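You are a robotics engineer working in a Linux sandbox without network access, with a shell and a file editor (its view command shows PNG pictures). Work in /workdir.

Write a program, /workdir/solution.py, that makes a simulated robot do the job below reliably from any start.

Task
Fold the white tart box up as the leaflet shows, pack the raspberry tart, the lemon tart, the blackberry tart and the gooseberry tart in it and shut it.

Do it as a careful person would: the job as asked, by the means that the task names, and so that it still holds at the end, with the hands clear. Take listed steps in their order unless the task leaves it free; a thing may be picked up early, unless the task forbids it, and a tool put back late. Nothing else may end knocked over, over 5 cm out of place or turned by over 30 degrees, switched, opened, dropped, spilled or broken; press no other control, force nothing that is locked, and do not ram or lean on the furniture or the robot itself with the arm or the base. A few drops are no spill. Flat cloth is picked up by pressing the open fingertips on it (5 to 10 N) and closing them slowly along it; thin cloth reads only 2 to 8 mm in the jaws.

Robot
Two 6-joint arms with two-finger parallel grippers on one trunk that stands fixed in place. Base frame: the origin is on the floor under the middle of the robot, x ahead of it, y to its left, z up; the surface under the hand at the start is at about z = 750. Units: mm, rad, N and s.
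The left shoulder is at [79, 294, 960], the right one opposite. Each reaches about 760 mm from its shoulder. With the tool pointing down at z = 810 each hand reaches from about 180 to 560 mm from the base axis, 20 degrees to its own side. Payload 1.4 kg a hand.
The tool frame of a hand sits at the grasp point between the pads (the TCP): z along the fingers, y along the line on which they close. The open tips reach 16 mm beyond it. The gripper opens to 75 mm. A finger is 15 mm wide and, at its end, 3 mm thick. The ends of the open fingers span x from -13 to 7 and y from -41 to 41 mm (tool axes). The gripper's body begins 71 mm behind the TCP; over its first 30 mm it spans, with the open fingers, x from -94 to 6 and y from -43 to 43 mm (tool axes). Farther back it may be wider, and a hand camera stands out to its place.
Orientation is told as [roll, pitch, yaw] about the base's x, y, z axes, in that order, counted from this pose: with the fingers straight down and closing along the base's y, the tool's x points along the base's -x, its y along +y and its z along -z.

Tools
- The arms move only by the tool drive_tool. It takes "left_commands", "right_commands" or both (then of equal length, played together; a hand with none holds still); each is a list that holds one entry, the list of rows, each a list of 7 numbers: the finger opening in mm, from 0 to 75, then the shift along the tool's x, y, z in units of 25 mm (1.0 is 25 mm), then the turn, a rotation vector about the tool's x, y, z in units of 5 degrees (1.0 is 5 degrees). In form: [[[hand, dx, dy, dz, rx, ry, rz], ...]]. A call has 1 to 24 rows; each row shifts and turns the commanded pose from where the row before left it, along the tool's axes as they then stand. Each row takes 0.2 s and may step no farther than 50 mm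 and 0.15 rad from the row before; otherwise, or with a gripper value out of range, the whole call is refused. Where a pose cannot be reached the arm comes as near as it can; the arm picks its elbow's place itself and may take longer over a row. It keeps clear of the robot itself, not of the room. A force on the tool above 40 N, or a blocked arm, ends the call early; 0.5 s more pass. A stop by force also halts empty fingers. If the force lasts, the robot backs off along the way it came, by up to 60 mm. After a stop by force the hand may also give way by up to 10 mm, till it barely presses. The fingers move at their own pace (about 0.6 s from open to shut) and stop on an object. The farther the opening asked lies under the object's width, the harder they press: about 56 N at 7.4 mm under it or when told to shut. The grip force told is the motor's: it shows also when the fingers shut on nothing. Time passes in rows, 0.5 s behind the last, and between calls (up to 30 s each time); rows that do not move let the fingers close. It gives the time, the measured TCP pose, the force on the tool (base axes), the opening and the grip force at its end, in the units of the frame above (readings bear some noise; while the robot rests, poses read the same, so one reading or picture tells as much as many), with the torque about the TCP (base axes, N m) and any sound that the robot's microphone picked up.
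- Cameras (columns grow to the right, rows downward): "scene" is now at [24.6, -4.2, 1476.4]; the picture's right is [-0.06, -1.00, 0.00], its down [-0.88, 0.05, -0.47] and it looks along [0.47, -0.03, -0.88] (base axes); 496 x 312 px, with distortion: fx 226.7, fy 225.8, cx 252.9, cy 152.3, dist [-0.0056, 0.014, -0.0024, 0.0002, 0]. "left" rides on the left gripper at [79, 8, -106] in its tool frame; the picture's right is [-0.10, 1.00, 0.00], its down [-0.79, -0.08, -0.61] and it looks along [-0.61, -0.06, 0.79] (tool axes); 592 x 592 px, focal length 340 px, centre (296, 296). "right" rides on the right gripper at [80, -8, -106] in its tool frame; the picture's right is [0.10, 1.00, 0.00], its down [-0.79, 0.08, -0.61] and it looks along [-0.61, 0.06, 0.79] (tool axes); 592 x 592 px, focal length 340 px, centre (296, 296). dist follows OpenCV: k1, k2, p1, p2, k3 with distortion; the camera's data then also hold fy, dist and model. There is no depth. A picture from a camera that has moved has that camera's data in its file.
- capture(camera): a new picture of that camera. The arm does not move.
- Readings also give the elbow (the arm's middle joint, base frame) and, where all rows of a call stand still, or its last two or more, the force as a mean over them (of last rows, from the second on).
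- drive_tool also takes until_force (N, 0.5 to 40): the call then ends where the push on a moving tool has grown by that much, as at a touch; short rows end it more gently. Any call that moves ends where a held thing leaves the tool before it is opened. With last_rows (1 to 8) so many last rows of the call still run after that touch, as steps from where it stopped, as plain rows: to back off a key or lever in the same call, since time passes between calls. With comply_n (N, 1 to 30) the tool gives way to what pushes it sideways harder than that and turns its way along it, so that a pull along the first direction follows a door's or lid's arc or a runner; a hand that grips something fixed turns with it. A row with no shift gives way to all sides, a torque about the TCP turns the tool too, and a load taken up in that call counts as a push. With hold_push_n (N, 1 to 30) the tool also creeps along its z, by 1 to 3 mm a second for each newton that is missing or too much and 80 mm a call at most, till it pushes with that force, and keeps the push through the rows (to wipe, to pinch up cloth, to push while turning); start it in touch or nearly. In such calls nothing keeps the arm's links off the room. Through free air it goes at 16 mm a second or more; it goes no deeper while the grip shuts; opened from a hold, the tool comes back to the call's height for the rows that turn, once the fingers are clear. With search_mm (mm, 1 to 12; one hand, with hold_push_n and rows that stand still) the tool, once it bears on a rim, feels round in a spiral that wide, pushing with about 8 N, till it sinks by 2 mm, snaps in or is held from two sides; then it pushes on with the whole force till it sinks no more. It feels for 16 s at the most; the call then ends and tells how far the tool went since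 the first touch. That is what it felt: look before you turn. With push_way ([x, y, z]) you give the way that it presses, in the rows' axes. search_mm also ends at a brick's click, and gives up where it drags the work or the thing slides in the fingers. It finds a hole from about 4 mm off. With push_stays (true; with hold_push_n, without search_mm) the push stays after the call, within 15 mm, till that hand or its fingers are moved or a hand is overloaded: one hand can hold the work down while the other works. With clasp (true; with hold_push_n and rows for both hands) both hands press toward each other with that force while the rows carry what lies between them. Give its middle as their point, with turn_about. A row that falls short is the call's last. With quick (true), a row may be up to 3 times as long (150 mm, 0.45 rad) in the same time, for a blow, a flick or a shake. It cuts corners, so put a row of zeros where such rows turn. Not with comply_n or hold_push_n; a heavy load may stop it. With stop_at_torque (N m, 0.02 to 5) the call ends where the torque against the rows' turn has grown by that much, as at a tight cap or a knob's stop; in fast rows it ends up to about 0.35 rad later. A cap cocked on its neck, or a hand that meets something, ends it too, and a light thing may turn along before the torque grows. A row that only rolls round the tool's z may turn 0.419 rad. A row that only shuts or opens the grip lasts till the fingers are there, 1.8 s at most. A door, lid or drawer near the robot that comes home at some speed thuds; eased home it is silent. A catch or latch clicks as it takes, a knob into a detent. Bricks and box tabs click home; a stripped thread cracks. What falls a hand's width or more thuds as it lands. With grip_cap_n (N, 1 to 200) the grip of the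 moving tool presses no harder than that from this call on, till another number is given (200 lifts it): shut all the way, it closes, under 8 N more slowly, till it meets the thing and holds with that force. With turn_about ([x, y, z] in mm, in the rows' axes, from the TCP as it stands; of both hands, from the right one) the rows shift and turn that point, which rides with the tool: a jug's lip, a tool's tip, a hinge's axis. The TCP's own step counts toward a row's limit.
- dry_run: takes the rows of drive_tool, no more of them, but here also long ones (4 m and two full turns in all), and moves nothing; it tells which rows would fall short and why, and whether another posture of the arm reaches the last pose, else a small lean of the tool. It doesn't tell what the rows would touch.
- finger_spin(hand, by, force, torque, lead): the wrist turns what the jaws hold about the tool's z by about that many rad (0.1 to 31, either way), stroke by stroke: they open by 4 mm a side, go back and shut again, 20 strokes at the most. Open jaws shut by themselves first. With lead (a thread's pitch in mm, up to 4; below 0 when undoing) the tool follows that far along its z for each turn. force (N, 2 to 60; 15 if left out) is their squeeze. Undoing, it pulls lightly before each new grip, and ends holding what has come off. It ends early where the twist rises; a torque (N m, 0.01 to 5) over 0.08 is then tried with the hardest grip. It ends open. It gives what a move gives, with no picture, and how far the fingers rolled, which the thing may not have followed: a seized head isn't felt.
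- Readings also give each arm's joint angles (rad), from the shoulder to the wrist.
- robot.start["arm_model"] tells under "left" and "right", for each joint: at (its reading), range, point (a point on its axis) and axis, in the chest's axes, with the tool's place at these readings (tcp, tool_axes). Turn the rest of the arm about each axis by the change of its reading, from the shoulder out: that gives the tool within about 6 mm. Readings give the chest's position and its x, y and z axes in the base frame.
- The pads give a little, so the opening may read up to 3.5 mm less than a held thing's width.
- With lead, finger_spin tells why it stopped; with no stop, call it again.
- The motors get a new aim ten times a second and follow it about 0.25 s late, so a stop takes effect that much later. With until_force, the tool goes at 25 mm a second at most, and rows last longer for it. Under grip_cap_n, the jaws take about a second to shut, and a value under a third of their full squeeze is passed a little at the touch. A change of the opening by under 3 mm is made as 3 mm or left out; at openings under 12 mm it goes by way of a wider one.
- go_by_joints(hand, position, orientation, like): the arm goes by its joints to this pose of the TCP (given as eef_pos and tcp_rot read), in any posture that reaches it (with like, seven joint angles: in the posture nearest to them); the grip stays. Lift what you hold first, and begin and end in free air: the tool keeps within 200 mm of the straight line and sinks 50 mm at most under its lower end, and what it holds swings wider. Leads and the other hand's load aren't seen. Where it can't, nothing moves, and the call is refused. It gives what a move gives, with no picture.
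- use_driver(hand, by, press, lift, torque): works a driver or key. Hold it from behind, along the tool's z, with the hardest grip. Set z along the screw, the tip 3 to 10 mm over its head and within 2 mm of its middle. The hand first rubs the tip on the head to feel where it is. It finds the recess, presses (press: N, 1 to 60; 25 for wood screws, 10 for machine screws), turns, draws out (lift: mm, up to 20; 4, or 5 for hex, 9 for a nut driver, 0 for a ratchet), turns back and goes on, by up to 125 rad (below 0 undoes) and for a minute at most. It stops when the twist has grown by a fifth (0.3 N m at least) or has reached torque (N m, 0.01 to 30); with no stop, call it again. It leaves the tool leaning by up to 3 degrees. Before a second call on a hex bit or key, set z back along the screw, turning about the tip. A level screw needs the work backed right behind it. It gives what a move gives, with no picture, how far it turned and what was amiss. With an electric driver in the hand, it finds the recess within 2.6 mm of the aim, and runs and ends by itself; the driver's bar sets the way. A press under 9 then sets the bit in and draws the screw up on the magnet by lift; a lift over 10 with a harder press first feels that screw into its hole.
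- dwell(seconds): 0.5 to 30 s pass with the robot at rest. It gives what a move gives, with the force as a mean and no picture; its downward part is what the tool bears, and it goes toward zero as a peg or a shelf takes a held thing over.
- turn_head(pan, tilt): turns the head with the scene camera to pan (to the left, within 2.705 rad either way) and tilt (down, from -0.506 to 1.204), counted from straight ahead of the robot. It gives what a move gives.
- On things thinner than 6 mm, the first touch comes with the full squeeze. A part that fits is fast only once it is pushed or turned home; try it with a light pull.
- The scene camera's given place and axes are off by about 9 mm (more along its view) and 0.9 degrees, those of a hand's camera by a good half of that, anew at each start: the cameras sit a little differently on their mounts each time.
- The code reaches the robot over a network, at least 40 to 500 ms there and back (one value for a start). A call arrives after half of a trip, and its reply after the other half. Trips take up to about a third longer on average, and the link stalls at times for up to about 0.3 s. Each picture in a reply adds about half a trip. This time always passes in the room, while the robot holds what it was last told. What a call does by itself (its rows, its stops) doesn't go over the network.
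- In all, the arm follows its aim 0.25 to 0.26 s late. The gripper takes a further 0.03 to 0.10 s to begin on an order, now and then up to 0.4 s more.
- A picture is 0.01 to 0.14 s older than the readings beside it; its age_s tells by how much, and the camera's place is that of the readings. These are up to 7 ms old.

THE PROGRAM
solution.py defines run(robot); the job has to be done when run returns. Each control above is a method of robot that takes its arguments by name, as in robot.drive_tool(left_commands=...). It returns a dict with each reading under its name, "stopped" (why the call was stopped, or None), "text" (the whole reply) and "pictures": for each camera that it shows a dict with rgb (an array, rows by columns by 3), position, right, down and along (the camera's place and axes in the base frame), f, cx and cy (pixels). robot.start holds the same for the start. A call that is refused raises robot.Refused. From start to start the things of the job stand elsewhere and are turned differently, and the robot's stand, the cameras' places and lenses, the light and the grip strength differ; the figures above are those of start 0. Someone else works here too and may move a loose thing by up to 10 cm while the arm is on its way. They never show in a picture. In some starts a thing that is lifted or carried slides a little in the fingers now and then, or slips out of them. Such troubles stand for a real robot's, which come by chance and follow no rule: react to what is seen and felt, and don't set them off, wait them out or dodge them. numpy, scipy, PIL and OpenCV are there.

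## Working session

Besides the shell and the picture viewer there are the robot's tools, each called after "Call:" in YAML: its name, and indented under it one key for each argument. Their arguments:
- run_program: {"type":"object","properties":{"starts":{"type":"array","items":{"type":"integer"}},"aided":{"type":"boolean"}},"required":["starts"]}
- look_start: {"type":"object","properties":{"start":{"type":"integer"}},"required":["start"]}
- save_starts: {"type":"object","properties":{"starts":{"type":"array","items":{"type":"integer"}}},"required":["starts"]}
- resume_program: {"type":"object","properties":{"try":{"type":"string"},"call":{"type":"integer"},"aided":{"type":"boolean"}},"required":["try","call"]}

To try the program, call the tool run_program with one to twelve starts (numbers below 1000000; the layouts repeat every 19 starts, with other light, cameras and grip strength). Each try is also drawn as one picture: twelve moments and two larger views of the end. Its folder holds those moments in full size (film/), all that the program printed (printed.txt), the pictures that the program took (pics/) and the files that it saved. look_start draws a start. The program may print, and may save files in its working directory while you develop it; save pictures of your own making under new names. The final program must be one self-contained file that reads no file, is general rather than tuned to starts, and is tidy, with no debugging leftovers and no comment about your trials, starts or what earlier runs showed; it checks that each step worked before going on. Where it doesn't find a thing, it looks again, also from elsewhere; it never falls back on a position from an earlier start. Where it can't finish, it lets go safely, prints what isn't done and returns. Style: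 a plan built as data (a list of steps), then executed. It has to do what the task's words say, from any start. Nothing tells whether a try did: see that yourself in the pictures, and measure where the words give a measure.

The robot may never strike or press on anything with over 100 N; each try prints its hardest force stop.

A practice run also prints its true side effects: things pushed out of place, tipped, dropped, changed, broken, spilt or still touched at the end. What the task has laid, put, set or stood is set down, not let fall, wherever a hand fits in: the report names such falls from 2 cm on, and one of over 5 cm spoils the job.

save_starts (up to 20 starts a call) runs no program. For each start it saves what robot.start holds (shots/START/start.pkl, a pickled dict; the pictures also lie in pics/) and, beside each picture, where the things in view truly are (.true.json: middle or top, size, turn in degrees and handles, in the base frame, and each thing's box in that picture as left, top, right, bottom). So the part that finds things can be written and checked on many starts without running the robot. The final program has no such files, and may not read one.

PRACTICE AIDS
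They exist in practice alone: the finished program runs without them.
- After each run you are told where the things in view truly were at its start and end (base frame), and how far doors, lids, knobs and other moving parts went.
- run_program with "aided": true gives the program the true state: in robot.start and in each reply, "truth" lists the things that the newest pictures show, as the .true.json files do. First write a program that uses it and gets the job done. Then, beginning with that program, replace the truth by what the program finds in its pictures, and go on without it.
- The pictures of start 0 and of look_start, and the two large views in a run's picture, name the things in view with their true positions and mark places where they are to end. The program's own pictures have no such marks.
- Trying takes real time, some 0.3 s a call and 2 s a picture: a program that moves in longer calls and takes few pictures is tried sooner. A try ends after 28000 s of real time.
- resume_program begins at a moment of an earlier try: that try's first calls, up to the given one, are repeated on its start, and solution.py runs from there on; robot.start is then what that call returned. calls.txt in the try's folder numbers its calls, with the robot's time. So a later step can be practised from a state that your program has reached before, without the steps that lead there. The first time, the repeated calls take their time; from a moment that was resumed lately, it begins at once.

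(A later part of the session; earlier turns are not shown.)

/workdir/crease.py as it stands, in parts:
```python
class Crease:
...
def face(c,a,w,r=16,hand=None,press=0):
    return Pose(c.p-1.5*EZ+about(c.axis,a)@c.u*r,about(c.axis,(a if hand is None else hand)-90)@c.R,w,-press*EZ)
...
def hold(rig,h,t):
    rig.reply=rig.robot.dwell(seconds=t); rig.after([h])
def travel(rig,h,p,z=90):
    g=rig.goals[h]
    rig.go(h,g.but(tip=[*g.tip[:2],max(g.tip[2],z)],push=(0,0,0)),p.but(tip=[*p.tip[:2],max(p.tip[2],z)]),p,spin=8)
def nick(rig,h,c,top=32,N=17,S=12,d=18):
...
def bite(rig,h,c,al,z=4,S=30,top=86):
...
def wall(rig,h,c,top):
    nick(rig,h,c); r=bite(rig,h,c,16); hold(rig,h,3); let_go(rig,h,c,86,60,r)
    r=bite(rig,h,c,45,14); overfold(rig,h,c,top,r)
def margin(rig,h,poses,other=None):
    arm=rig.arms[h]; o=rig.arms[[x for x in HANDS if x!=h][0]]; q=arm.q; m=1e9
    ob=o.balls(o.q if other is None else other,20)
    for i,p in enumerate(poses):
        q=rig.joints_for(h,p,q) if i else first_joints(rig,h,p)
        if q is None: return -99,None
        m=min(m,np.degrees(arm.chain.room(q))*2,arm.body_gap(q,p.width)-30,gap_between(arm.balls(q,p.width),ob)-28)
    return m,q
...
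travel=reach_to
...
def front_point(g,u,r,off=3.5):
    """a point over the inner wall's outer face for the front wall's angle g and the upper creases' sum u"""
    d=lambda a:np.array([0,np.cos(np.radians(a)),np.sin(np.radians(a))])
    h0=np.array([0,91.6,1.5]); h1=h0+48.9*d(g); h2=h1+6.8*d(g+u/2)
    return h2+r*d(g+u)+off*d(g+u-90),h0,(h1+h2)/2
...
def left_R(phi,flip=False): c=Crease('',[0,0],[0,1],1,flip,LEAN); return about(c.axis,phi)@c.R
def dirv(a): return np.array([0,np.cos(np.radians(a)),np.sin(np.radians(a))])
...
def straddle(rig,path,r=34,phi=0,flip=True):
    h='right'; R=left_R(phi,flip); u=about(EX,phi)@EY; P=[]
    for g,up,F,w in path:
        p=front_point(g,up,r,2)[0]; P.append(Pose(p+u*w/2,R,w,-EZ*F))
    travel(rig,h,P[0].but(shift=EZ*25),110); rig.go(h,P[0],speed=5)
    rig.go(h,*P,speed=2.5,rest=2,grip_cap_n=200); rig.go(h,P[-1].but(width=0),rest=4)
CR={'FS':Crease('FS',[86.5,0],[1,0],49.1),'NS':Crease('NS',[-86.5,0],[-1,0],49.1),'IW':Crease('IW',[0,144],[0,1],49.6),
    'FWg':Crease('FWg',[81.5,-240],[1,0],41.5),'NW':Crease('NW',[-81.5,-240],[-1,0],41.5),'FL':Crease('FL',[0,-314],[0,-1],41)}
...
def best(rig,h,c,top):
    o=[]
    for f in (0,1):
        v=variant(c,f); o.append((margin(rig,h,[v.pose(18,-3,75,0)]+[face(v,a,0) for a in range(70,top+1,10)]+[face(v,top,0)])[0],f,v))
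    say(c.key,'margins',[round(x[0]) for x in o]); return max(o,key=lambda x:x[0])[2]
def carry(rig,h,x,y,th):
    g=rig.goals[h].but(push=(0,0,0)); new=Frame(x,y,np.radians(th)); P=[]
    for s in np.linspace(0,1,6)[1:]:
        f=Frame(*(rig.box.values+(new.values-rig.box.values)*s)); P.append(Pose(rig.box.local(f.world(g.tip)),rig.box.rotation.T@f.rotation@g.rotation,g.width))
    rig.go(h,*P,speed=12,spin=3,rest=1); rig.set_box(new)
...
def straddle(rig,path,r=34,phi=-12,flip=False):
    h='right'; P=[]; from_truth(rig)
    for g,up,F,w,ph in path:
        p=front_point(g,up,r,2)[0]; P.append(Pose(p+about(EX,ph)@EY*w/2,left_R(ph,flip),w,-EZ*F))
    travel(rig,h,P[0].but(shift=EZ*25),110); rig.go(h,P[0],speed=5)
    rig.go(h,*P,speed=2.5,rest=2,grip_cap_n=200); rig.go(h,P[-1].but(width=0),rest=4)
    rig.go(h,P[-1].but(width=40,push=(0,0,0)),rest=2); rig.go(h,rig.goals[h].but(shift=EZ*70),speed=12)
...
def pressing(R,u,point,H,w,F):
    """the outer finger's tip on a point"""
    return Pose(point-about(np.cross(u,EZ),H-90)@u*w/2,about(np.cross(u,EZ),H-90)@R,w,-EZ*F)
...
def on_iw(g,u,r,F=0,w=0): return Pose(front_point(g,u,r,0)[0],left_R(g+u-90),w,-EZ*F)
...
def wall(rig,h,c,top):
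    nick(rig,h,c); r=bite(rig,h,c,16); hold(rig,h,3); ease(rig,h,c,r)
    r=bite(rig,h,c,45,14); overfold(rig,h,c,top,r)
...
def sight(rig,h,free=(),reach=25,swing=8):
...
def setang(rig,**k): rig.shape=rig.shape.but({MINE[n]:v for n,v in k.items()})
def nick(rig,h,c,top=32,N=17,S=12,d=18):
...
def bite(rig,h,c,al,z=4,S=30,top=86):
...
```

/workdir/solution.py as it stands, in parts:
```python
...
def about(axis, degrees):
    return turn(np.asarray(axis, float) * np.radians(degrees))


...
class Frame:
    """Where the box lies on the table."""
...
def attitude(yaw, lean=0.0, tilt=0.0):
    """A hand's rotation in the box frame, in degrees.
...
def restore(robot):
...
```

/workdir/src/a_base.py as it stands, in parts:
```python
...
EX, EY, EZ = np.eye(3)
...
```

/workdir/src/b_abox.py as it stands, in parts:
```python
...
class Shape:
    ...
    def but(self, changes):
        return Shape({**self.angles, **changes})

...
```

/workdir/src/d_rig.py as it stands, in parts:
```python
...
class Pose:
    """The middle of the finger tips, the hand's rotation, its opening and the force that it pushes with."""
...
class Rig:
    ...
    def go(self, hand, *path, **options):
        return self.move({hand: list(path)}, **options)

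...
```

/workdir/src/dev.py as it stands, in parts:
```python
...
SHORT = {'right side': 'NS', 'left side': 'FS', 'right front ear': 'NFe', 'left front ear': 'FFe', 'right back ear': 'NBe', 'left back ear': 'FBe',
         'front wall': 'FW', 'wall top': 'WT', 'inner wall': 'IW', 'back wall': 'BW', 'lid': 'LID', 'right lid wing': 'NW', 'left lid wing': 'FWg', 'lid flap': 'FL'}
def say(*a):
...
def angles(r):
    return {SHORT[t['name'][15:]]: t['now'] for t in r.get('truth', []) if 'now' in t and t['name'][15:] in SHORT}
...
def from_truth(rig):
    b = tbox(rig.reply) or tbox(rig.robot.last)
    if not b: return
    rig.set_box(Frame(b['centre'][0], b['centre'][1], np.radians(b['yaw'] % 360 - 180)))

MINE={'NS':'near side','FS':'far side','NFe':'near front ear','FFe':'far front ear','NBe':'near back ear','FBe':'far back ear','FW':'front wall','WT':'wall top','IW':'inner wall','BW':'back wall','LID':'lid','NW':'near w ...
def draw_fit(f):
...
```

```bash
cd /workdir; ls runs | tail -5; ls runs/038_start14 | grep -v '^ck_' | head -30; ls start0 start0/pics; S='s/ M\[[^ ]*//' ./lg 6; cat mkx.py
```

```text
034_start14
035_start14
036_start14
037_start14
038_start14
calls.txt
film
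film.png
fit_076.jpg
fit_087.jpg
fit_091.jpg
fit_099.jpg
fit_107.jpg
fit_118.jpg
log.txt
pics
printed.txt
rec.pkl
solution.py
start0:
pics

start0/pics:
000_left.json
000_left.png
000_right.json
000_right.png
000_scene.json
000_scene.png
/workdir/runs/038_start14
#121 l g[64,170,4] e[-0.4,0.9,-2.1] w0 F[0,0,9] r[0,0,0] G41 r g[-58,75,33] e[1.2,-1.3,1.1] w2 F[5,-1,5] r[0,-1,1] M[11,7,12] G53 B362,-266,751,6 FFe82 FS80 NBe82 NFe113 NS90 
#122 l g[64,170,4] e[-0.4,0.9,-2.1] w0 F[0,0,9] r[0,0,0] G41 r g[-66,63,33] e[1.1,-3.0,0.9] w2 F[3,0,6] r[0,-1,1] M[-13,0,5] G53 B362,-266,751,6 FFe82 FS80 NBe82 NFe138 NS89 
#123 l g[64,170,4] e[-0.4,0.8,-2.1] w0 F[0,1,8] r[0,0,0] G40 r g[-66,63,33] e[0.8,-3.0,0.9] w2 F[2,0,4] r[0,-1,0] M[-16,0,5] G52 B362,-266,751,6 FFe82 FS80 NBe82 NFe139 NS89 
#124 l g[64,170,4] e[-0.5,0.8,-2.1] w0 F[0,1,10] r[0,0,0] G41 r g[-55,94,73] e[2.5,-3.4,-0.3] w30 F[0,1,-3] r[0,-1,0] M[-6,-6,-5] G0 B362,-266,752,6 FBe82 FFe82 FS80 NBe82 NFe82 NS75 
#125 l g[64,170,64] e[0.1,0.2,0.2] w0 F[0,-1,-3] r[0,-1,0] G41 B362,-266,752,6 FBe82 FFe82 FS80 NBe82 NFe82 NS75 
#126 l g[-63,677,180] e[-1.7,-1.5,0.2] w75 F[-3,-1,-2] r[0,0,0] G0 B362,-266,752,6 FBe82 FFe82 FS80 NBe82 NFe82 NS75 
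"""mkx.py [run-glob checkpoint]: builds solution.py from src + dev + exp.py"""
import sys,glob,base64
s='\n\n'.join(open(f).read() for f in sorted(glob.glob('src/[a-z]_*.py'))+['src/dev.py','exp.py'])
if len(sys.argv)>2:
    f=sorted(glob.glob(f'runs/{sys.argv[1]}*/ck_'+(f'at_{sys.argv[2]}.pkl' if sys.argv[2].isdigit() else f'{sys.argv[2]}_*.pkl')))[-1]; print(f)
    s+=f"\nRESUME={base64.b64encode(open(f,'rb').read())!r}\n"
open('solution.py','w').write(s); compile(s,'s','exec')
```

View /workdir/start0/pics/000_scene.png

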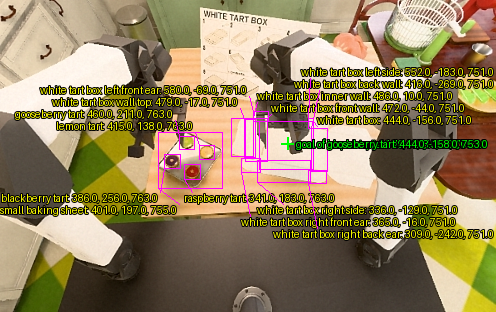

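```bash
cd /workdir; cat >> crease.py <<'E'
def move_box(rig,x,y,th,h='right',sx=-1):
    k='near side' if sx<0 else 'far side'; c=best(rig,h,CR['NS' if sx<0 else 'FS'],90); a=rig.shape.angles[k]
    p=face(c,90,50,26).but(shift=c.u*30*np.cos(np.radians(a)))
    travel(rig,h,p.but(shift=EZ*55)); sight(rig,h,reach=15,swing=5); rig.go(h,p,speed=10)
    rig.go(h,p.but(width=14),face(c,86,0,26),rest=3,grip_cap_n=200); carry(rig,h,x,y,th)
    rig.go(h,face(c,a,0,26),face(c,a,14,26),face(c,a,40,26),face(c,a,40,26),face(c,90,40,80),speed=15); sight(rig,h,reach=15,swing=5)
def lift_front(rig):
    h='right'; c=Crease('IW',[0,142],[0,1],51.6,False,LEAN); nick(rig,h,c,S=10)
    r=bite(rig,h,Crease('IW',[0,144],[0,1],49.6,False,LEAN),17)-3
    rig.go(h,*[on_iw(g,u,r,2) for g,u in ((0,88),(10,88),(20,89),(30,91),(40,95),(50,102))],spin=3,speed=6); hold(rig,h,7)
    rig.go(h,on_iw(40,80,r),on_iw(27,60,r),on_iw(27,60,r+2,0,14),on_iw(27,60,r+2,0,60),on_iw(27,63,75,0,60),spin=6,speed=12)
    setang(rig,FW=26,WT=29,IW=29); sight(rig,h,['front wall','wall top','inner wall'])
def deep_bite(rig,g0,r=30):
    h='right'; R=left_R(0); c=Crease('FW',[0,91.6],[0,1],48.9,False,LEAN)
    span=lambda g:(48.9+3.4-r)*np.cos(np.radians(g))+3
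    at=lambda g,w,jaws,up=0:Pose(np.array([10,91.6,1.5+up])+dirv(g)*r+dirv(g+90)*1.5+EY*w/2,R,jaws)
    rig.go(h,at(g0,60,60,70),speed=15); rig.go(h,at(g0,60,60,3),speed=8,rest=1)
    rig.go(h,at(g0,span(g0)+8,span(g0)+8,1),speed=4,rest=2,grip_cap_n=200)
    rig.go(h,*[at(g,span(g),max(0,span(g)-7)*(span(g)>15)) for g in np.arange(g0,90,4)],speed=99)
    rig.go(h,*[face(c,a,0,r,press=3).but(shift=EX*10) for a in (90,94)],speed=99); hold(rig,h,8)
    rig.go(h,*[face(c,a,0,r).but(shift=EX*10) for a in (80,68,56)],face(c,56,14,r),face(c,56,30,r),face(c,56,30,r),face(c,56,30,125),speed=12)
    setang(rig,FW=53,WT=3,IW=3); sight(rig,h,['front wall','wall top','inner wall'])
E
./x 038 126 <<'E'
global LEAN
move_box(rig,390,-275,5)
LEAN=0
lift_front(rig)
deep_bite(rig,26)
E
```

```text
runs/038_start14/ck_at_126.pkl
FAKE FAIL Trouble('the right hand cannot reach [  0. 155.  95.] of the box') ['deep_bite:rig.go(h,*[face(c,a,0,r).but(shift=EX*10) for a in (80,68,56)],face(c,56,14,r),f', 'go:return self.move({hand: list(path)}, **options)', 'move:planned = {hand: self.rows_for(hand, path) for hand, path in poses.items()}']
```

```bash
cd /workdir; ./x 038 126 <<'E'
global LEAN
move_box(rig,390,-275,5)
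LEAN=0
lift_front(rig)
LEAN=20
deep_bite(rig,26)
E
```

```text
runs/038_start14/ck_at_126.pkl
fake ok
```

Call:
resume_program:
  try: "038_start14"
  call: 126
  aided: true

```text
start 14: the program ran to its end; ended at 426 s after 37 calls; force stops 0; side effects: none; picture: runs/039_start14/film.png
truly, at the start (base frame, mm): white tart box middle [350.0, -206.0, 751.0], turned 161.0 degrees; raspberry tart middle [378.0, 179.0, 763.0], turned -114.0 degrees; white tart box inside top [349.0, -208.0, 753.0], turned 161.0 degrees; lemon tart middle [343.0, 100.0, 763.0], turned -114.0 degrees; blackberry tart middle [456.0, 145.0, 763.0], turned -114.0 degrees; gooseberry tart middle [422.0, 66.0, 763.0], turned -114.0 degrees; small baking sheet middle [400.0, 123.0, 755.0], turned -114.0 degrees; white tart box right front ear middle [284.0, -59.0, 751.0], turned to -0.0 degrees (shut 90.0, open 0.0); white tart box right side middle [245.0, -170.0, 751.0], turned to 0.0 degrees (shut 90.0, open 0.0); white tart box front wall middle [388.0, -96.0, 751.0], turned to -0.0 degrees (shut 90.0, open 0.0); white tart box wall top middle [397.0, -70.0, 751.0], turned to -0.0 degrees (shut 90.0, open 0.0); white tart box inner wall middle [406.0, -44.0, 751.0], turned to 0.0 degrees (shut 90.0, open 0.0); white tart box right back ear middle [207.0, -279.0, 751.0], turned to 0.0 degrees (shut 90.0, open 0.0); white tart box left front ear middle [493.0, -131.0, 751.0], turned to -0.0 degrees (shut 90.0, open 0.0); white tart box left side middle [455.0, -242.0, 751.0], turned to 0.0 degrees (shut 90.0, open 0.0); white tart box back wall middle [312.0, -316.0, 751.0], turned to -0.0 degrees (shut 90.0, open 0.0)
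truly, at the end (base frame, mm): white tart box middle [383.0, -295.0, 752.0], turned -176.0 degrees; raspberry tart middle [378.0, 179.0, 763.0], turned -114.0 degrees; white tart box inside top [384.0, -297.0, 753.0], turned -176.0 degrees; lemon tart middle [343.0, 100.0, 763.0], turned -114.0 degrees; blackberry tart middle [456.0, 145.0, 763.0], turned -114.0 degrees; gooseberry tart middle [422.0, 66.0, 763.0], turned -114.0 degrees; white tart box inner wall middle [372.0, -124.0, 754.0], turned to 1.0 degrees (shut 90.0, open 0.0); white tart box wall top middle [374.0, -151.0, 752.0], turned to 4.5 degrees (shut 90.0, open 0.0); white tart box front wall middle [376.0, -179.0, 752.0], turned to -1.1 degrees (shut 90.0, open 0.0); white tart box right front ear middle [313.0, -207.0, 783.0], turned to 81.5 degrees (shut 90.0, open 0.0); white tart box left front ear middle [439.0, -199.0, 781.0], turned to 82.0 degrees (shut 90.0, open 0.0); white tart box right side middle [291.0, -301.0, 776.0], turned to 74.9 degrees (shut 90.0, open 0.0); white tart box left side middle [474.0, -289.0, 776.0], turned to 80.3 degrees (shut 90.0, open 0.0); small baking sheet middle [400.0, 123.0, 755.0], turned -114.0 degrees; white tart box left back ear middle [453.0, -383.0, 780.0], turned to 81.4 degrees (shut 90.0, open 0.0); white tart box back wall middle [391.0, -411.0, 752.0], turned to 0.0 degrees (shut 90.0, open 0.0)
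truly, parts that move: white tart box right front ear turns from 90 (shut) to 0 (open) degrees: -0 at the start, -0.6 to 139.2 on the way, 81.5 at the end; white tart box right side turns from 90 (shut) to 0 (open) degrees: 0 at the start, 0 to 127 on the way, 74.9 at the end; white tart box front wall turns from 90 (shut) to 0 (open) degrees: -0 at the start, -4.5 to 0.5 on the way, -1.1 at the end; white tart box wall top turns from 90 (shut) to 0 (open) degrees: -0 at the start, -0.1 to 19 on the way, 4.5 at the end; white tart box inner wall turns from 90 (shut) to 0 (open) degrees: 0 at the start, -0.2 to 15 on the way, 1 at the end; white tart box right back ear turns from 90 (shut) to 0 (open) degrees: 0 at the start, -0.1 to 138.7 on the way, 81.6 at the end; white tart box left front ear turns from 90 (shut) to 0 (open) degrees: -0 at the start, -1.3 to 139.7 on the way, 82 at the end; white tart box left side turns from 90 (shut) to 0 (open) degrees: 0 at the start, 0 to 91.5 on the way, 80.3 at the end
```

```bash
cd /workdir; S='s/ M\[[^ ]*//; s/ (FBe|NBe)[0-9]+//g' ./lg 60
```

```text
/workdir/runs/039_start14
NS margins [19, 19]
#127 r g[-93,0,82] e[-4.0,-3.9,-1.0] w50 F[0,1,2] r[-1,1,0] G0 B362,-266,752,6 FFe82 FS80 NFe82 NS75 
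  sight 0.79 76 tip[-97.2, -1.2, 81.5] vs truth[-7.2, 3.6, -0.1] yaw-0.2 tilt[0.5, -1.1]
#129 r g[-93,0,28] e[-4.2,-1.8,1.7] w50 F[0,1,3] r[-1,1,0] G0 B362,-266,752,6 FFe82 FS80 NFe82 NS75 
#130 r g[-88,0,27] e[-1.3,-0.5,1.4] w2 F[2,0,-1] r[0,0,0] G53 B360,-264,752,6 FFe82 FS80 NFe82 NS86 
#131 r g[-69,-7,27] e[-12.7,2.2,1.4] w2 F[-5,2,8] r[1,2,0] G53 B368,-268,752,5 FFe82 FS80 NFe82 NS89 
#132 r g[-87,0,82] e[3.6,-2.1,-0.6] w40 F[-3,-1,-1] r[0,-1,0] G0 B385,-269,752,5 FFe82 FS80 NFe82 NS75 
  sight 0.77 68 tip[-85.8, -5.8, 82.0] vs truth[-7.4, 2.7, 1.2] yaw-0.8 tilt[-0.1, -0.5]
#134 r g[0,161,23] e[-5.4,-2.5,4.1] w75 F[0,0,2] r[0,1,0] G0 B385,-269,752,5 FFe82 FS80 NFe82 NS75 
  sight 0.70 49 tip[-3.5, 156.6, 28.8] vs truth[-7.8, 1.6, 1.4] yaw-0.9 tilt[-0.6, -0.4]
#136 r g[0,161,7] e[-0.8,-0.8,1.0] w75 F[-3,-1,2] r[0,0,0] G0 B385,-269,752,5 FFe82 FS80 NFe82 NS75 
  sight 0.83 48 tip[0.3, 158.9, 9.5] vs truth[-6.8, -0.2, 1.2] yaw-0.8 tilt[0.4, -0.3]
#138 r g[0,161,6] e[-0.5,-0.9,0.5] w75 F[-4,-2,2] r[0,0,0] G0 B385,-269,752,5 FFe82 FS80 NFe82 NS75 
#139 r g[0,161,1] e[0.0,-0.1,0.3] w75 F[0,-3,27] r[0,0,0] G0 B385,-269,752,5 FFe82 FS80 NFe82 NS75 
  sight 0.81 56 tip[-1.1, 161.0, 2.3] vs truth[-8.0, -0.6, 0.7] yaw-0.9 tilt[-0.4, -0.3]
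#141 r g[0,162,2] e[-0.1,0.0,0.4] w64 F[3,3,23] r[0,0,0] G10 B384,-267,752,4 FFe82 FS80 NFe82 NS75 
#142 r g[0,162,2] e[0.0,0.0,0.4] w64 F[1,2,23] r[0,0,0] G10 B384,-267,752,4 FFe82 FS80 NFe82 NS75 
#143 r g[0,158,17] e[1.2,1.2,0.0] w57 F[1,5,21] r[0,-1,-1] G8 B384,-267,752,4 FFe99 FS81 IW15 NFe82 NS75 WT19 
#144 r g[0,158,17] e[1.2,1.2,-0.1] w57 F[1,4,21] r[0,-1,-1] G8 B384,-267,752,4 FFe99 FS81 IW15 NFe82 NS75 WT19 
#145 r g[0,163,19] e[1.2,3.0,1.7] w74 F[-2,2,17] r[1,-1,0] G0 B384,-267,751,4 FFe102 FS81 IW2 NFe82 NS75 WT5 
#146 r g[0,167,11] e[-1.3,1.2,1.2] w75 F[-4,-3,2] r[1,0,0] G0 B385,-269,752,4 FFe82 FS80 IW2 NFe82 NS75 WT5 
  sight 0.69 46 tip[-1.1, 168.9, 13.3] vs truth[-5.0, -0.2, 1.2] yaw-0.1 tilt[-0.0, -0.2] IW=16/2
#148 r g[0,164,4] e[-0.9,0.1,1.4] w75 F[-1,0,2] r[0,0,0] G0 B385,-269,752,4 FFe82 FS80 IW2 NFe82 NS75 WT5 
#149 r g[0,170,4] e[-0.2,-1.5,1.0] w50 F[-3,-3,2] r[0,0,0] G0 B385,-272,752,4 FFe82 FS80 IW2 NFe82 NS75 WT5 
#150 r g[0,166,32] e[-2.7,-0.5,-1.0] w0 F[3,3,-2] r[0,0,0] G41 B383,-295,752,4 FFe82 FS80 FW-1 IW1 NFe82 NS75 WT4 
#151 r g[0,148,39] e[-2.3,-2.3,0.4] w0 F[5,2,-1] r[0,0,0] G41 B383,-295,752,4 FFe82 FS80 FW-1 IW1 NFe82 NS75 WT4 
#152 r g[0,90,63] e[1.1,-4.2,-7.6] w0 F[-4,2,2] r[-2,-1,0] G41 B383,-295,752,4 FFe82 FS80 FW-1 IW1 NFe82 NS75 WT4 
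#153 r g[0,90,63] e[0.6,-3.7,-5.6] w0 F[-2,2,3] r[-1,-1,1] G40 B383,-295,752,4 FFe82 FS80 FW-1 IW1 NFe82 NS75 WT4 
#154 r g[0,139,104] e[-0.9,-0.7,0.9] w60 F[0,2,-3] r[0,0,0] G0 B383,-295,752,4 FFe82 FS80 FW-1 IW1 NFe82 NS75 WT4 
  sight 0.37 51 tip[-4.0, 127.2, 109.0] vs truth[-11.9, -36.8, 3.7] yaw-1.1 tilt[-0.6, -1.0] FW=27/-1 WT=30/4 IW=30/1
#156 r g[10,148,86] e[-4.3,-1.8,0.6] w60 F[4,2,0] r[0,1,0] G0 B383,-295,752,4 FFe82 FS80 FW-1 IW1 NFe82 NS75 WT4 
#157 r g[10,148,19] e[-1.4,0.1,3.2] w60 F[0,0,3] r[0,0,0] G0 B383,-295,752,4 FFe82 FS80 FW-1 IW1 NFe82 NS75 WT4 
#158 r g[10,133,17] e[-1.6,1.0,0.7] w31 F[4,3,-2] r[0,0,0] G0 B383,-295,752,4 FFe82 FS80 FW-1 IW1 NFe82 NS75 WT4 
#159 r g[10,94,32] e[-3.1,0.5,-1.2] w0 F[1,2,-2] r[0,1,0] G41 B383,-295,752,4 FFe82 FS80 FW-1 IW1 NFe82 NS75 WT4 
#160 r g[10,90,31] e[-5.2,-3.4,-0.4] w0 F[4,1,-2] r[-1,1,0] G40 B383,-295,752,4 FFe82 FS80 FW-1 IW1 NFe82 NS75 WT4 
#161 r g[10,90,31] e[-4.9,-1.5,-0.1] w0 F[2,1,-2] r[0,1,0] G41 B383,-295,752,4 FFe82 FS80 FW-1 IW1 NFe82 NS75 WT4 
#162 r g[0,161,105] e[0.1,2.2,2.5] w30 F[-2,-5,0] r[0,0,0] G0 B383,-295,752,4 FFe82 FS80 FW-1 IW1 NFe82 NS75 WT4 
  sight 0.28 58 tip[8.3, 181.9, 107.2] vs truth[-0.5, -7.8, -0.4] yaw0.1 tilt[0.2, 0.2] FW=53/-1 WT=3/4 IW=3/1
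```

```bash
cd /workdir
cat >> crease.py <<'E'
def lift_front(rig):
    h='right'; c=Crease('IW',[0,142.5],[0,1],51.1,False,LEAN); nick(rig,h,c,top=54,S=10); setang(rig,IW=10,WT=12)
    r=bite(rig,h,Crease('IW',[0,144],[0,1],49.6,False,LEAN),21)-3
    rig.go(h,*[on_iw(g,u,r,2) for g,u in ((0,88),(10,88),(20,89),(30,91),(40,95),(50,102))],spin=3,speed=6); hold(rig,h,7)
    rig.go(h,on_iw(40,80,r),on_iw(27,60,r),on_iw(27,60,r+2,0,14),on_iw(27,60,r+2,0,60),on_iw(27,63,75,0,60),spin=6,speed=12)
    setang(rig,FW=26,WT=29,IW=29); sight(rig,h,['front wall','wall top','inner wall'])
E
./x 039 132 <<'E'
global LEAN
LEAN=22
lift_front(rig)
deep_bite(rig,26)
E
```

```text
runs/039_start14/ck_at_132.pkl
fake ok
```

Call:
resume_program:
  try: "039_start14"
  call: 132
  aided: true

```text
start 14: the program ran to its end; ended at 433 s after 31 calls; force stops 0; side effects: none; picture: runs/040_start14/film.png
truly, at the start (base frame, mm): white tart box middle [350.0, -206.0, 751.0], turned 161.0 degrees; raspberry tart middle [378.0, 179.0, 763.0], turned -114.0 degrees; white tart box inside top [349.0, -208.0, 753.0], turned 161.0 degrees; lemon tart middle [343.0, 100.0, 763.0], turned -114.0 degrees; blackberry tart middle [456.0, 145.0, 763.0], turned -114.0 degrees; gooseberry tart middle [422.0, 66.0, 763.0], turned -114.0 degrees; small baking sheet middle [400.0, 123.0, 755.0], turned -114.0 degrees; white tart box right front ear middle [284.0, -59.0, 751.0], turned to -0.0 degrees (shut 90.0, open 0.0); white tart box right side middle [245.0, -170.0, 751.0], turned to 0.0 degrees (shut 90.0, open 0.0); white tart box front wall middle [388.0, -96.0, 751.0], turned to -0.0 degrees (shut 90.0, open 0.0); white tart box wall top middle [397.0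, -70.0, 751.0], turned to -0.0 degrees (shut 90.0, open 0.0); white tart box inner wall middle [406.0, -44.0, 751.0], turned to 0.0 degrees (shut 90.0, open 0.0); white tart box right back ear middle [207.0, -279.0, 751.0], turned to 0.0 degrees (shut 90.0, open 0.0); white tart box left front ear middle [493.0, -131.0, 751.0], turned to -0.0 degrees (shut 90.0, open 0.0); white tart box left side middle [455.0, -242.0, 751.0], turned to 0.0 degrees (shut 90.0, open 0.0); white tart box back wall middle [312.0, -316.0, 751.0], turned to -0.0 degrees (shut 90.0, open 0.0)
truly, at the end (base frame, mm): white tart box middle [409.0, -322.0, 752.0], turned -172.0 degrees; raspberry tart middle [378.0, 179.0, 763.0], turned -114.0 degrees; white tart box inside top [410.0, -324.0, 753.0], turned -172.0 degrees; lemon tart middle [343.0, 100.0, 763.0], turned -114.0 degrees; blackberry tart middle [456.0, 145.0, 763.0], turned -114.0 degrees; gooseberry tart middle [422.0, 66.0, 763.0], turned -114.0 degrees; white tart box inner wall middle [387.0, -166.0, 775.0], turned to 57.9 degrees (shut 90.0, open 0.0); white tart box wall top middle [389.0, -180.0, 752.0], turned to 6.0 degrees (shut 90.0, open 0.0); white tart box front wall middle [393.0, -207.0, 752.0], turned to 0.6 degrees (shut 90.0, open 0.0); white tart box right front ear middle [332.0, -240.0, 783.0], turned to 81.2 degrees (shut 90.0, open 0.0); white tart box left front ear middle [458.0, -222.0, 781.0], turned to 81.5 degrees (shut 90.0, open 0.0); white tart box right side middle [317.0, -335.0, 775.0], turned to 74.7 degrees (shut 90.0, open 0.0); white tart box left side middle [499.0, -310.0, 776.0], turned to 80.0 degrees (shut 90.0, open 0.0); small baking sheet middle [400.0, 123.0, 755.0], turned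 -114.0 degrees; white tart box right back ear middle [356.0, -423.0, 782.0], turned to 80.9 degrees (shut 90.0, open 0.0); white tart box left back ear middle [485.0, -405.0, 780.0], turned to 81.0 degrees (shut 90.0, open 0.0)
truly, parts that move: white tart box right front ear turns from 90 (shut) to 0 (open) degrees: -0 at the start, -0 to 82 on the way, 81.2 at the end; white tart box right side turns from 90 (shut) to 0 (open) degrees: 0 at the start, 0 to 88.6 on the way, 74.7 at the end; white tart box front wall turns from 90 (shut) to 0 (open) degrees: -0 at the start, -0.1 to 9 on the way, 0.6 at the end; white tart box wall top turns from 90 (shut) to 0 (open) degrees: -0 at the start, -0.1 to 19.8 on the way, 6 at the end; white tart box inner wall turns from 90 (shut) to 0 (open) degrees: 0 at the start, 0 to 117.8 on the way, 57.9 at the end; white tart box right back ear turns from 90 (shut) to 0 (open) degrees: 0 at the start, 0 to 81.7 on the way, 80.9 at the end; white tart box left front ear turns from 90 (shut) to 0 (open) degrees: -0 at the start, -0 to 82.3 on the way, 81.5 at the end; white tart box left side turns from 90 (shut) to 0 (open) degrees: 0 at the start, 0 to 80.3 on the way, 80 at the end
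```

```bash
cd /workdir; S='s/ M\[[^ ]*//; s/ (FBe|NBe)[0-9]+//g; s/ (FFe82|FS80|NFe82|NS75)//g' ./lg 60
```

```text
/workdir/runs/040_start14
#133 r g[0,162,23] e[-7.4,-0.4,-0.6] w73 F[0,-1,2] r[-1,1,0] G0 B385,-269,752,5 
  sight 0.78 55 tip[-11.8, 155.0, 23.7] vs truth[-8.9, -0.2, 1.0] yaw-0.8 tilt[-0.3, -0.3]
#135 r g[0,162,7] e[-0.7,1.3,1.1] w73 F[-4,-3,2] r[0,0,0] G0 B385,-269,752,5 
  sight 0.75 42 tip[-0.6, 162.5, 9.4] vs truth[-8.9, -0.7, 1.0] yaw-0.9 tilt[0.1, -0.3]
#137 r g[0,162,6] e[-0.3,1.3,1.9] w73 F[-1,-3,2] r[0,0,0] G0 B385,-269,752,5 
#138 r g[0,162,1] e[-2.6,-1.1,0.6] w73 F[-2,-3,26] r[0,0,0] G0 B385,-269,752,5 
  sight 0.71 43 tip[-1.8, 162.4, 4.1] vs truth[-8.0, 0.8, 2.2] yaw-0.7 tilt[0.1, -0.6]
#140 r g[0,162,2] e[-0.6,0.6,1.7] w64 F[0,2,25] r[1,0,0] G13 B385,-266,752,5 
#141 r g[0,162,2] e[-0.6,0.7,1.7] w64 F[-1,1,25] r[1,0,0] G12 B385,-266,752,5 
#142 r g[0,158,17] e[-0.1,-0.1,0.7] w60 F[-1,4,23] r[0,0,-1] G6 B385,-266,752,5 IW15 WT20 
#143 r g[0,151,24] e[-0.9,-0.5,-1.7] w47 F[2,7,15] r[-1,0,-1] G9 B384,-276,752,4 IW30 WT17 
#144 r g[0,151,24] e[-0.8,-0.7,-1.5] w46 F[2,7,15] r[-1,0,-1] G8 B384,-277,752,5 IW30 WT17 
#145 r g[0,156,29] e[-0.9,0.5,1.5] w74 F[3,4,14] r[1,0,0] G0 B384,-277,752,5 IW12 WT4 
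#146 r g[0,167,11] e[-0.2,4.3,1.2] w75 F[-3,-3,1] r[1,0,0] G0 B384,-279,752,5 IW12 WT4 
  sight 0.82 30 tip[0.5, 180.2, 13.1] vs truth[-9.3, 0.0, 0.8] yaw-0.8 tilt[0.2, -0.3] IW=17/12
#148 r g[0,163,4] e[-3.6,0.5,-0.1] w75 F[-2,3,9] r[0,0,0] G0 B384,-279,752,5 IW12 WT4 
#149 r g[0,169,4] e[-2.4,-1.9,0.7] w50 F[-1,-3,2] r[0,0,0] G0 B385,-281,752,4 IW12 WT5 
#150 r g[0,163,30] e[6.5,-13.7,7.2] w3 F[3,-3,14] r[-4,-2,0] G52 B393,-285,752,4 IW70 NFe81 WT10 
#151 r g[0,148,36] e[8.1,-5.3,4.2] w2 F[1,1,2] r[-2,-2,-1] G53 B393,-284,752,3 IW74 NFe81 WT13 
#152 r g[0,93,61] e[0.7,-5.4,-6.5] w2 F[-3,1,2] r[-2,0,0] G53 B392,-300,762,7 tilt5 BW4 FW9 IW118 NFe81 WT17 
#153 r g[0,93,61] e[0.9,-5.1,-6.2] w2 F[-2,1,1] r[-2,0,0] G53 B392,-300,762,7 tilt5 BW4 FW9 IW118 NFe81 WT17 
#154 r g[0,139,104] e[-0.2,-0.3,1.1] w60 F[0,1,-2] r[0,0,0] G0 B395,-275,752,7 IW69 NFe81 WT8 
  sight 0.55 69 tip[1.3, 143.0, 104.9] vs truth[-0.6, 7.6, -0.7] yaw-0.4 tilt[-0.5, 0.2] FW=26/0 WT=29/8 IW=29/69
#156 r g[10,148,86] e[-1.2,-0.6,1.7] w60 F[-2,0,2] r[0,0,0] G0 B395,-275,752,7 IW69 NFe81 WT8 
#157 r g[10,148,19] e[-1.8,0.4,0.4] w60 F[1,0,0] r[0,0,0] G0 B395,-275,752,7 IW69 NFe81 WT8 
#158 r g[10,133,17] e[-1.9,0.7,0.0] w32 F[5,2,-2] r[0,0,0] G0 B396,-288,752,6 IW70 NFe81 WT8 
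#159 r g[10,94,32] e[-3.0,1.4,-0.1] w2 F[4,1,-2] r[0,0,0] G53 B402,-330,754,7 tilt1 IW79 NFe81 WT10 
#160 r g[10,90,31] e[-8.2,-2.9,-1.5] w2 F[4,1,-2] r[-1,1,0] G53 B397,-340,753,7 tilt1 FW2 IW81 NFe81 WT10 
#161 r g[10,90,31] e[-8.1,-1.9,-1.4] w2 F[2,1,-2] r[-1,1,0] G53 B398,-339,753,7 tilt1 FW2 IW81 NFe81 WT10 
#162 r g[0,161,105] e[-2.5,-0.7,-1.0] w30 F[0,0,-2] r[0,0,0] G0 B409,-322,752,8 IW58 NFe81 WT6 
  sight 0.61 161 tip[-3.9, 161.3, 103.0] vs truth[2.4, -40.5, -1.1] yaw0.1 tilt[0.4, 0.3] FW=54/1 WT=4/6 IW=2/58
```

```bash
cd /workdir; S='s/ (FBe|NBe)[0-9]+//g; s/ (FFe82|FS80|NFe8.|NS75)//g' ./lg 60 | grep -E '^#(14[2-4]|15[0-4]|159|16)'; S='s/ (FBe|NBe)[0-9]+//g' ./lg 200 037 | grep -E 'NS(8|9|1)[0-9]+' | cut -c1-150
```

```text
#142 r g[0,158,17] e[-0.1,-0.1,0.7] w60 F[-1,4,23] r[0,0,-1] M[-64,-3,-21] G6 B385,-266,752,5 IW15 WT20 
#143 r g[0,151,24] e[-0.9,-0.5,-1.7] w47 F[2,7,15] r[-1,0,-1] M[-20,-15,-4] G9 B384,-276,752,4 IW30 WT17 
#144 r g[0,151,24] e[-0.8,-0.7,-1.5] w46 F[2,7,15] r[-1,0,-1] M[-13,-14,3] G8 B384,-277,752,5 IW30 WT17 
#150 r g[0,163,30] e[6.5,-13.7,7.2] w3 F[3,-3,14] r[-4,-2,0] M[-39,25,-19] G52 B393,-285,752,4 IW70 WT10 
#151 r g[0,148,36] e[8.1,-5.3,4.2] w2 F[1,1,2] r[-2,-2,-1] M[-23,-56,-23] G53 B393,-284,752,3 IW74 WT13 
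#152 r g[0,93,61] e[0.7,-5.4,-6.5] w2 F[-3,1,2] r[-2,0,0] M[-16,4,-12] G53 B392,-300,762,7 tilt5 BW4 FW9 IW118 WT17 
#153 r g[0,93,61] e[0.9,-5.1,-6.2] w2 F[-2,1,1] r[-2,0,0] M[-16,2,-9] G53 B392,-300,762,7 tilt5 BW4 FW9 IW118 WT17 
#154 r g[0,139,104] e[-0.2,-0.3,1.1] w60 F[0,1,-2] r[0,0,0] M[1,-7,-3] G0 B395,-275,752,7 IW69 WT8 
#159 r g[10,94,32] e[-3.0,1.4,-0.1] w2 F[4,1,-2] r[0,0,0] M[-6,-3,-8] G53 B402,-330,754,7 tilt1 IW79 WT10 
#160 r g[10,90,31] e[-8.2,-2.9,-1.5] w2 F[4,1,-2] r[-1,1,0] M[-6,1,-11] G53 B397,-340,753,7 tilt1 FW2 IW81 WT10 
#161 r g[10,90,31] e[-8.1,-1.9,-1.4] w2 F[2,1,-2] r[-1,1,0] M[-7,0,-10] G53 B398,-339,753,7 tilt1 FW2 IW81 WT10 
#162 r g[0,161,105] e[-2.5,-0.7,-1.0] w30 F[0,0,-2] r[0,0,0] M[4,10,8] G0 B409,-322,752,8 IW58 WT6 
#67 r g[-109,0,20] e[-5.5,-0.7,1.0] w74 F[0,0,18] r[0,1,0] M[-8,-40,-5] G0 B402,-256,751,7 FBe-1 FFe-1 FS80 NS16 
#68 r g[-113,0,11] e[-6.3,1.5,0.9] w75 F[3,-1,-2] r[0,1,0] M[-7,2,-4] G0 B404,-257,752,7 FFe-1 FS80 NS16 
#70 r g[-109,0,4] e[0.2,-0.5,0.7] w75 F[-4,0,2] r[0,0,0] M[-7,9,2] G0 B404,-257,752,7 FBe-1 FFe-1 FS80 NS16 
#71 r g[-112,0,4] e[-0.7,-0.1,0.7] w40 F[3,0,-1] r[0,0,0] M[-6,2,1] G1 B405,-257,751,7 FFe-1 FS80 NS15 
#73 r g[-91,0,39] e[1.9,2.0,2.6] w2 F[-4,1,1] r[1,-1,0] M[-9,-23,7] G53 B406,-257,752,7 FBe-1 FFe-1 FS80 NS86 
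#74 r g[-91,0,39] e[2.2,2.0,2.6] w2 F[-2,0,2] r[1,-1,0] M[6,-19,7] G53 B406,-257,752,7 FBe-1 FFe-1 FS80 NS87 
#79 r g[-90,0,28] e[-1.6,3.7,2.7] w3 F[-4,0,2] r[1,0,0] M[9,-20,6] G10 B423,-256,757,5 tilt3 FBe-1 FFe-1 FS80 NS84 
```

View /workdir/runs/040_start14/film.png

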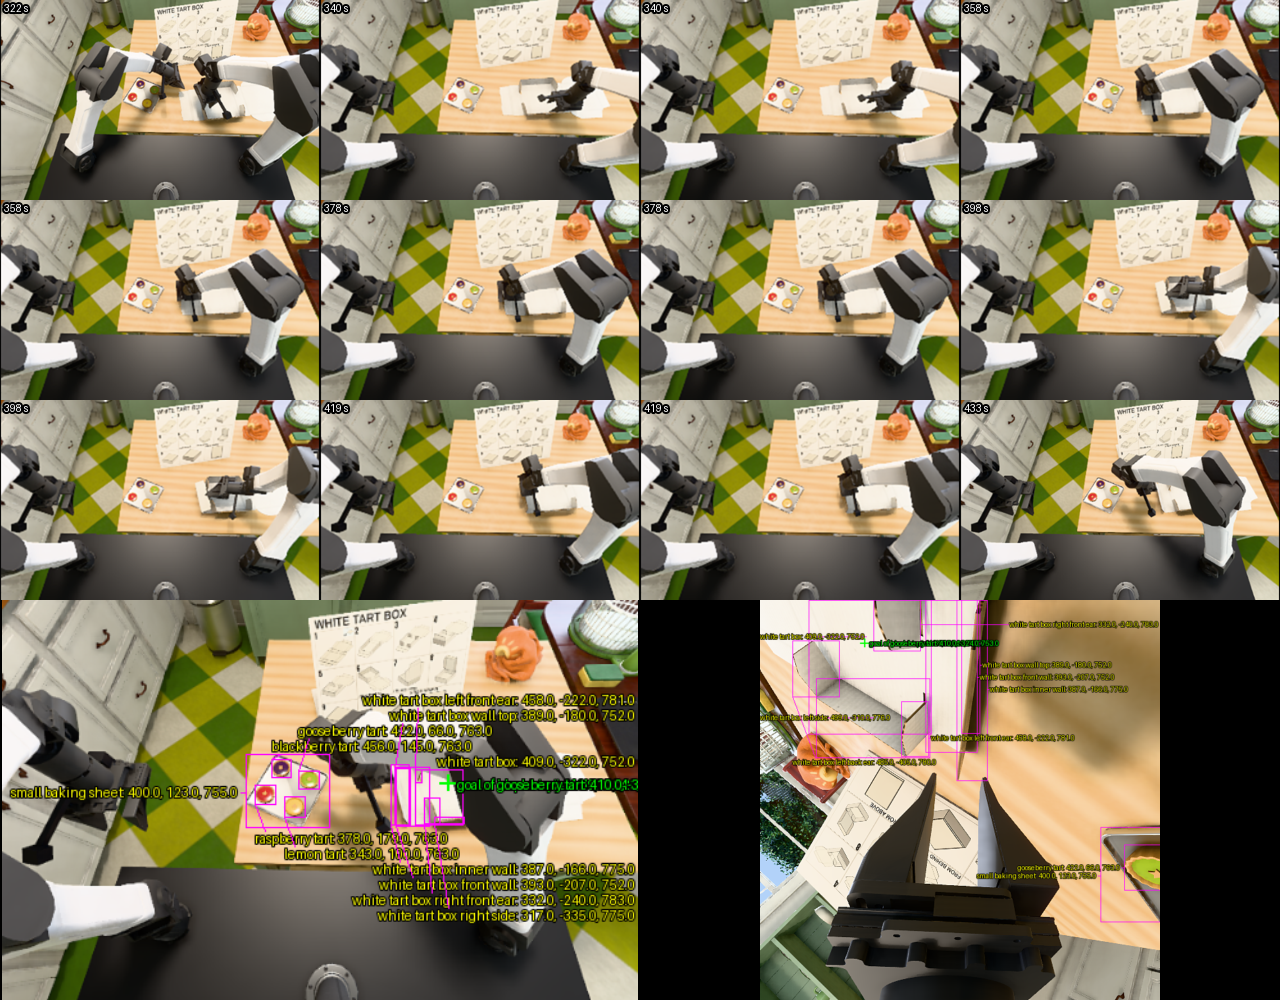

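```bash
cd /workdir
cat >> crease.py <<'E'
def tilt_poses(sx,sy,flip,lean,y,top,z=24,a=96,N=5):
    c=CR['NS' if sx<0 else 'FS']; wall=about(c.axis,a-90)
    p=Pose(c.p-1.5*EZ+wall@EZ*(z-1.5)+EY*y*sy,wall@about(EX,lean*sy)@attitude(90+180*flip),0); H=np.array([0,91.6*sy,1.5])
    return [Pose(H+about(EX,-t*sy)@(p.tip-H),about(EX,-t*sy)@p.rotation,0,-EZ*N*min(1,.4+t/25)) for t in np.linspace(0,top,int(top/5)+1)]
E
./x 039 132 <<'E' >/dev/null
pass
E
cat > q.py <<'E'
import runpy,os,sys,numpy as np
G=runpy.run_path('/workdir/solution.py'); G=G['run'].__globals__; globals().update(G)
class R0: start={}; Refused=Exception
rig,_=restore(R0()); h='right'; G['say']=lambda *a:None
E
cat > t3.py <<'E'
exec(open('q.py').read())
for sy,top in ((1,75),(1,92),(-1,94),(-1,120)):
  print('sy',sy,'top',top)
  for b in [(390,-270,5),(360,-270,5),(420,-270,5),(390,-330,5),(390,-200,5),(390,-270,25),(390,-270,-15)]:
    rig.box=Frame(b[0],b[1],np.radians(b[2])); o=[]
    for sx in(-1,1):
      for f in (0,1):
        for lean in (30,40,48):
          for y in (-20,20):
            P=tilt_poses(sx,sy,f,lean,y,top)[::-3][::-1]; P=[tilt_poses(sx,sy,f,lean,y,top)[0]]+P
            o.append((round(margin(rig,h,P)[0]),sx,'camdown' if P[0].rotation[2,0]<0 else 'flaredown',lean,y))
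    o.sort(reverse=True); print(b,[x for x in o if x[2]=='camdown'][:2],[x for x in o if x[2]!='camdown'][:1])
E
python3 t3.py
```

```text
sy 1 top 75
(390, -270, 5) [(27, 1, 'camdown', 40, 20), (23, -1, 'camdown', 40, 20)] [(30, 1, 'flaredown', 48, -20)]
(360, -270, 5) [(32, 1, 'camdown', 40, 20), (24, -1, 'camdown', 30, 20)] [(26, 1, 'flaredown', 48, -20)]
(420, -270, 5) [(25, -1, 'camdown', 40, 20), (22, 1, 'camdown', 48, 20)] [(30, 1, 'flaredown', 48, 20)]
(390, -330, 5) [(26, 1, 'camdown', 30, 20), (14, -1, 'camdown', 30, 20)] [(39, 1, 'flaredown', 48, 20)]
(390, -200, 5) [(30, -1, 'camdown', 48, 20), (19, -1, 'camdown', 48, -20)] [(11, 1, 'flaredown', 48, -20)]
(390, -270, 25) [(8, 1, 'camdown', 30, 20), (-4, 1, 'camdown', 30, -20)] [(43, 1, 'flaredown', 30, -20)]
(390, -270, -15) [(21, -1, 'camdown', 48, 20), (11, -1, 'camdown', 48, -20)] [(-2, 1, 'flaredown', 48, -20)]
sy 1 top 92
(390, -270, 5) [(7, -1, 'camdown', 48, 20), (2, -1, 'camdown', 40, 20)] [(-2, 1, 'flaredown', 48, 20)]
(360, -270, 5) [(7, 1, 'camdown', 48, 20), (7, -1, 'camdown', 40, 20)] [(-7, 1, 'flaredown', 48, 20)]
(420, -270, 5) [(10, -1, 'camdown', 48, 20), (-3, -1, 'camdown', 40, 20)] [(-5, 1, 'flaredown', 48, 20)]
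(390, -330, 5) [(11, 1, 'camdown', 40, 20), (7, -1, 'camdown', 30, 20)] [(16, 1, 'flaredown', 48, 20)]
(390, -200, 5) [(-11, -1, 'camdown', 48, 20), (-23, -1, 'camdown', 48, -20)] [(-67, -1, 'flaredown', 48, 20)]
(390, -270, 25) [(8, 1, 'camdown', 30, 20), (-4, 1, 'camdown', 30, -20)] [(20, 1, 'flaredown', 40, 20)]
(390, -270, -15) [(-27, -1, 'camdown', 48, 20), (-39, -1, 'camdown', 48, -20)] [(-79, -1, 'flaredown', 48, 20)]
sy -1 top 94
(390, -270, 5) [(5, -1, 'camdown', 48, 20), (-1, -1, 'camdown', 40, 20)] [(-4, 1, 'flaredown', 48, 20)]
(360, -270, 5) [(5, 1, 'camdown', 48, 20), (5, -1, 'camdown', 40, 20)] [(-8, 1, 'flaredown', 48, 20)]
(420, -270, 5) [(8, -1, 'camdown', 48, 20), (-6, -1, 'camdown', 48, -20)] [(-14, 1, 'flaredown', 48, 20)]
(390, -330, 5) [(-8, -1, 'camdown', 48, 20), (-20, -1, 'camdown', 48, -20)] [(-32, 1, 'flaredown', 48, 20)]
(390, -200, 5) [(8, 1, 'camdown', 40, 20), (4, -1, 'camdown', 30, 20)] [(18, 1, 'flaredown', 48, 20)]
(390, -270, 25) [(-32, -1, 'camdown', 48, 20), (-46, -1, 'camdown', 48, -20)] [(-81, -1, 'flaredown', 48, 20)]
(390, -270, -15) [(7, 1, 'camdown', 30, 20), (-5, 1, 'camdown', 30, -20)] [(16, 1, 'flaredown', 40, 20)]
sy -1 top 120
(390, -270, 5) [(-50, -1, 'camdown', 48, 20), (-66, -1, 'camdown', 48, -20)] [(-99, 1, 'flaredown', 48, 20)]
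(360, -270, 5) [(-38, -1, 'camdown', 48, 20), (-53, -1, 'camdown', 48, -20)] [(-99, 1, 'flaredown', 48, 20)]
(420, -270, 5) [(-67, -1, 'camdown', 48, 20), (-93, -1, 'camdown', 48, -20)] [(-99, 1, 'flaredown', 48, 20)]
(390, -330, 5) [(-99, 1, 'camdown', 48, 20), (-99, 1, 'camdown', 48, -20)] [(-99, 1, 'flaredown', 48, 20)]
(390, -200, 5) [(-22, -1, 'camdown', 48, 20), (-34, -1, 'camdown', 48, -20)] [(-71, 1, 'flaredown', 48, 20)]
(390, -270, 25) [(-99, 1, 'camdown', 48, 20), (-99, 1, 'camdown', 48, -20)] [(-99, 1, 'flaredown', 48, 20)]
(390, -270, -15) [(-24, 1, 'camdown', 48, 20), (-27, -1, 'camdown', 40, 20)] [(-43, 1, 'flaredown', 48, 20)]
```

```bash
cd /workdir; cat >> crease.py <<'E'
def tilt(rig,h,sx,sy,lean,y,top,N=6):
    k='near side' if sx<0 else 'far side'; a=rig.shape.angles[k]; c=CR['NS' if sx<0 else 'FS']
    f=[f for f in (0,1) if tilt_poses(sx,sy,f,lean,y,top)[0].rotation[2,0]<0][0]
    P=tilt_poses(sx,sy,f,lean,y,top,N=N); p=tilt_poses(sx,sy,f,lean,y,0,a=90)[0].but(push=(0,0,0),shift=c.u*30*np.cos(np.radians(a)))
    travel(rig,h,p.but(width=50,shift=EZ*60),120); sight(rig,h,reach=15,swing=5); rig.go(h,p.but(width=50),speed=10)
    rig.go(h,p.but(width=14),p,rest=3,grip_cap_n=200); rig.go(h,P[0],spin=3)
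    rig.go(h,*P[:len(P)//2],spin=4,speed=10); rig.go(h,*P[len(P)//2:],spin=4,speed=10); hold(rig,h,8); rig.go(h,*P[::-1],spin=5,speed=15)
    rig.go(h,p,p.but(width=14),p.but(width=40),p.but(width=40),p.but(width=40,shift=EZ*80),speed=15)
def inner_wall(rig,g0,r=26,x=0):
    h='right'; from_truth(rig); R=left_R(0)
    at=lambda g,u,F=0,w=0,r=r:on_iw(g,u,r,F,w).but(shift=EX*x)
    T0=max(g0,55); turned=lambda p:p.but(rotation=left_R(T0-90))
    travel(rig,h,turned(at(g0,0,0,60,75)),130); rig.go(h,turned(at(g0,0,0,60)),speed=8); rig.go(h,turned(at(g0,0,0,20)),at(T0,0),rest=4,grip_cap_n=200)
    rig.go(h,*[at(g,u,F) for g,u,F in ((62,15,3),(68,40,5))],spin=3,speed=8); rig.go(h,at(70,62,6),at(72,80,6),spin=3,speed=8); hold(rig,h,3)
    for g,u,H,w,F in ((74,90,137,16,6),(76,102,118,30,7),(80,115,102,40,8),(85,128,90,45,8)):
        rig.go(h,pressing(R,EY,front_point(g,u,r,2)[0]+EX*x,H,w,F),spin=3,speed=4)
    hold(rig,h,7)
    rig.go(h,*[pressing(R,EY,front_point(g,u,r,2)[0]+EX*x,90,60,F) for g,u,F in ((70,110,4),(58,85,1),(52,70,0))],speed=6); rig.go(h,rig.goals[h].but(shift=[0,10,40]))
E
./x 039 132 <<'E'
global LEAN
tilt(rig,h,-1,1,40,20,75)
LEAN=20
inner_wall(rig,40)
E
```

```text
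runs/039_start14/ck_at_132.pkl
fake ok
```

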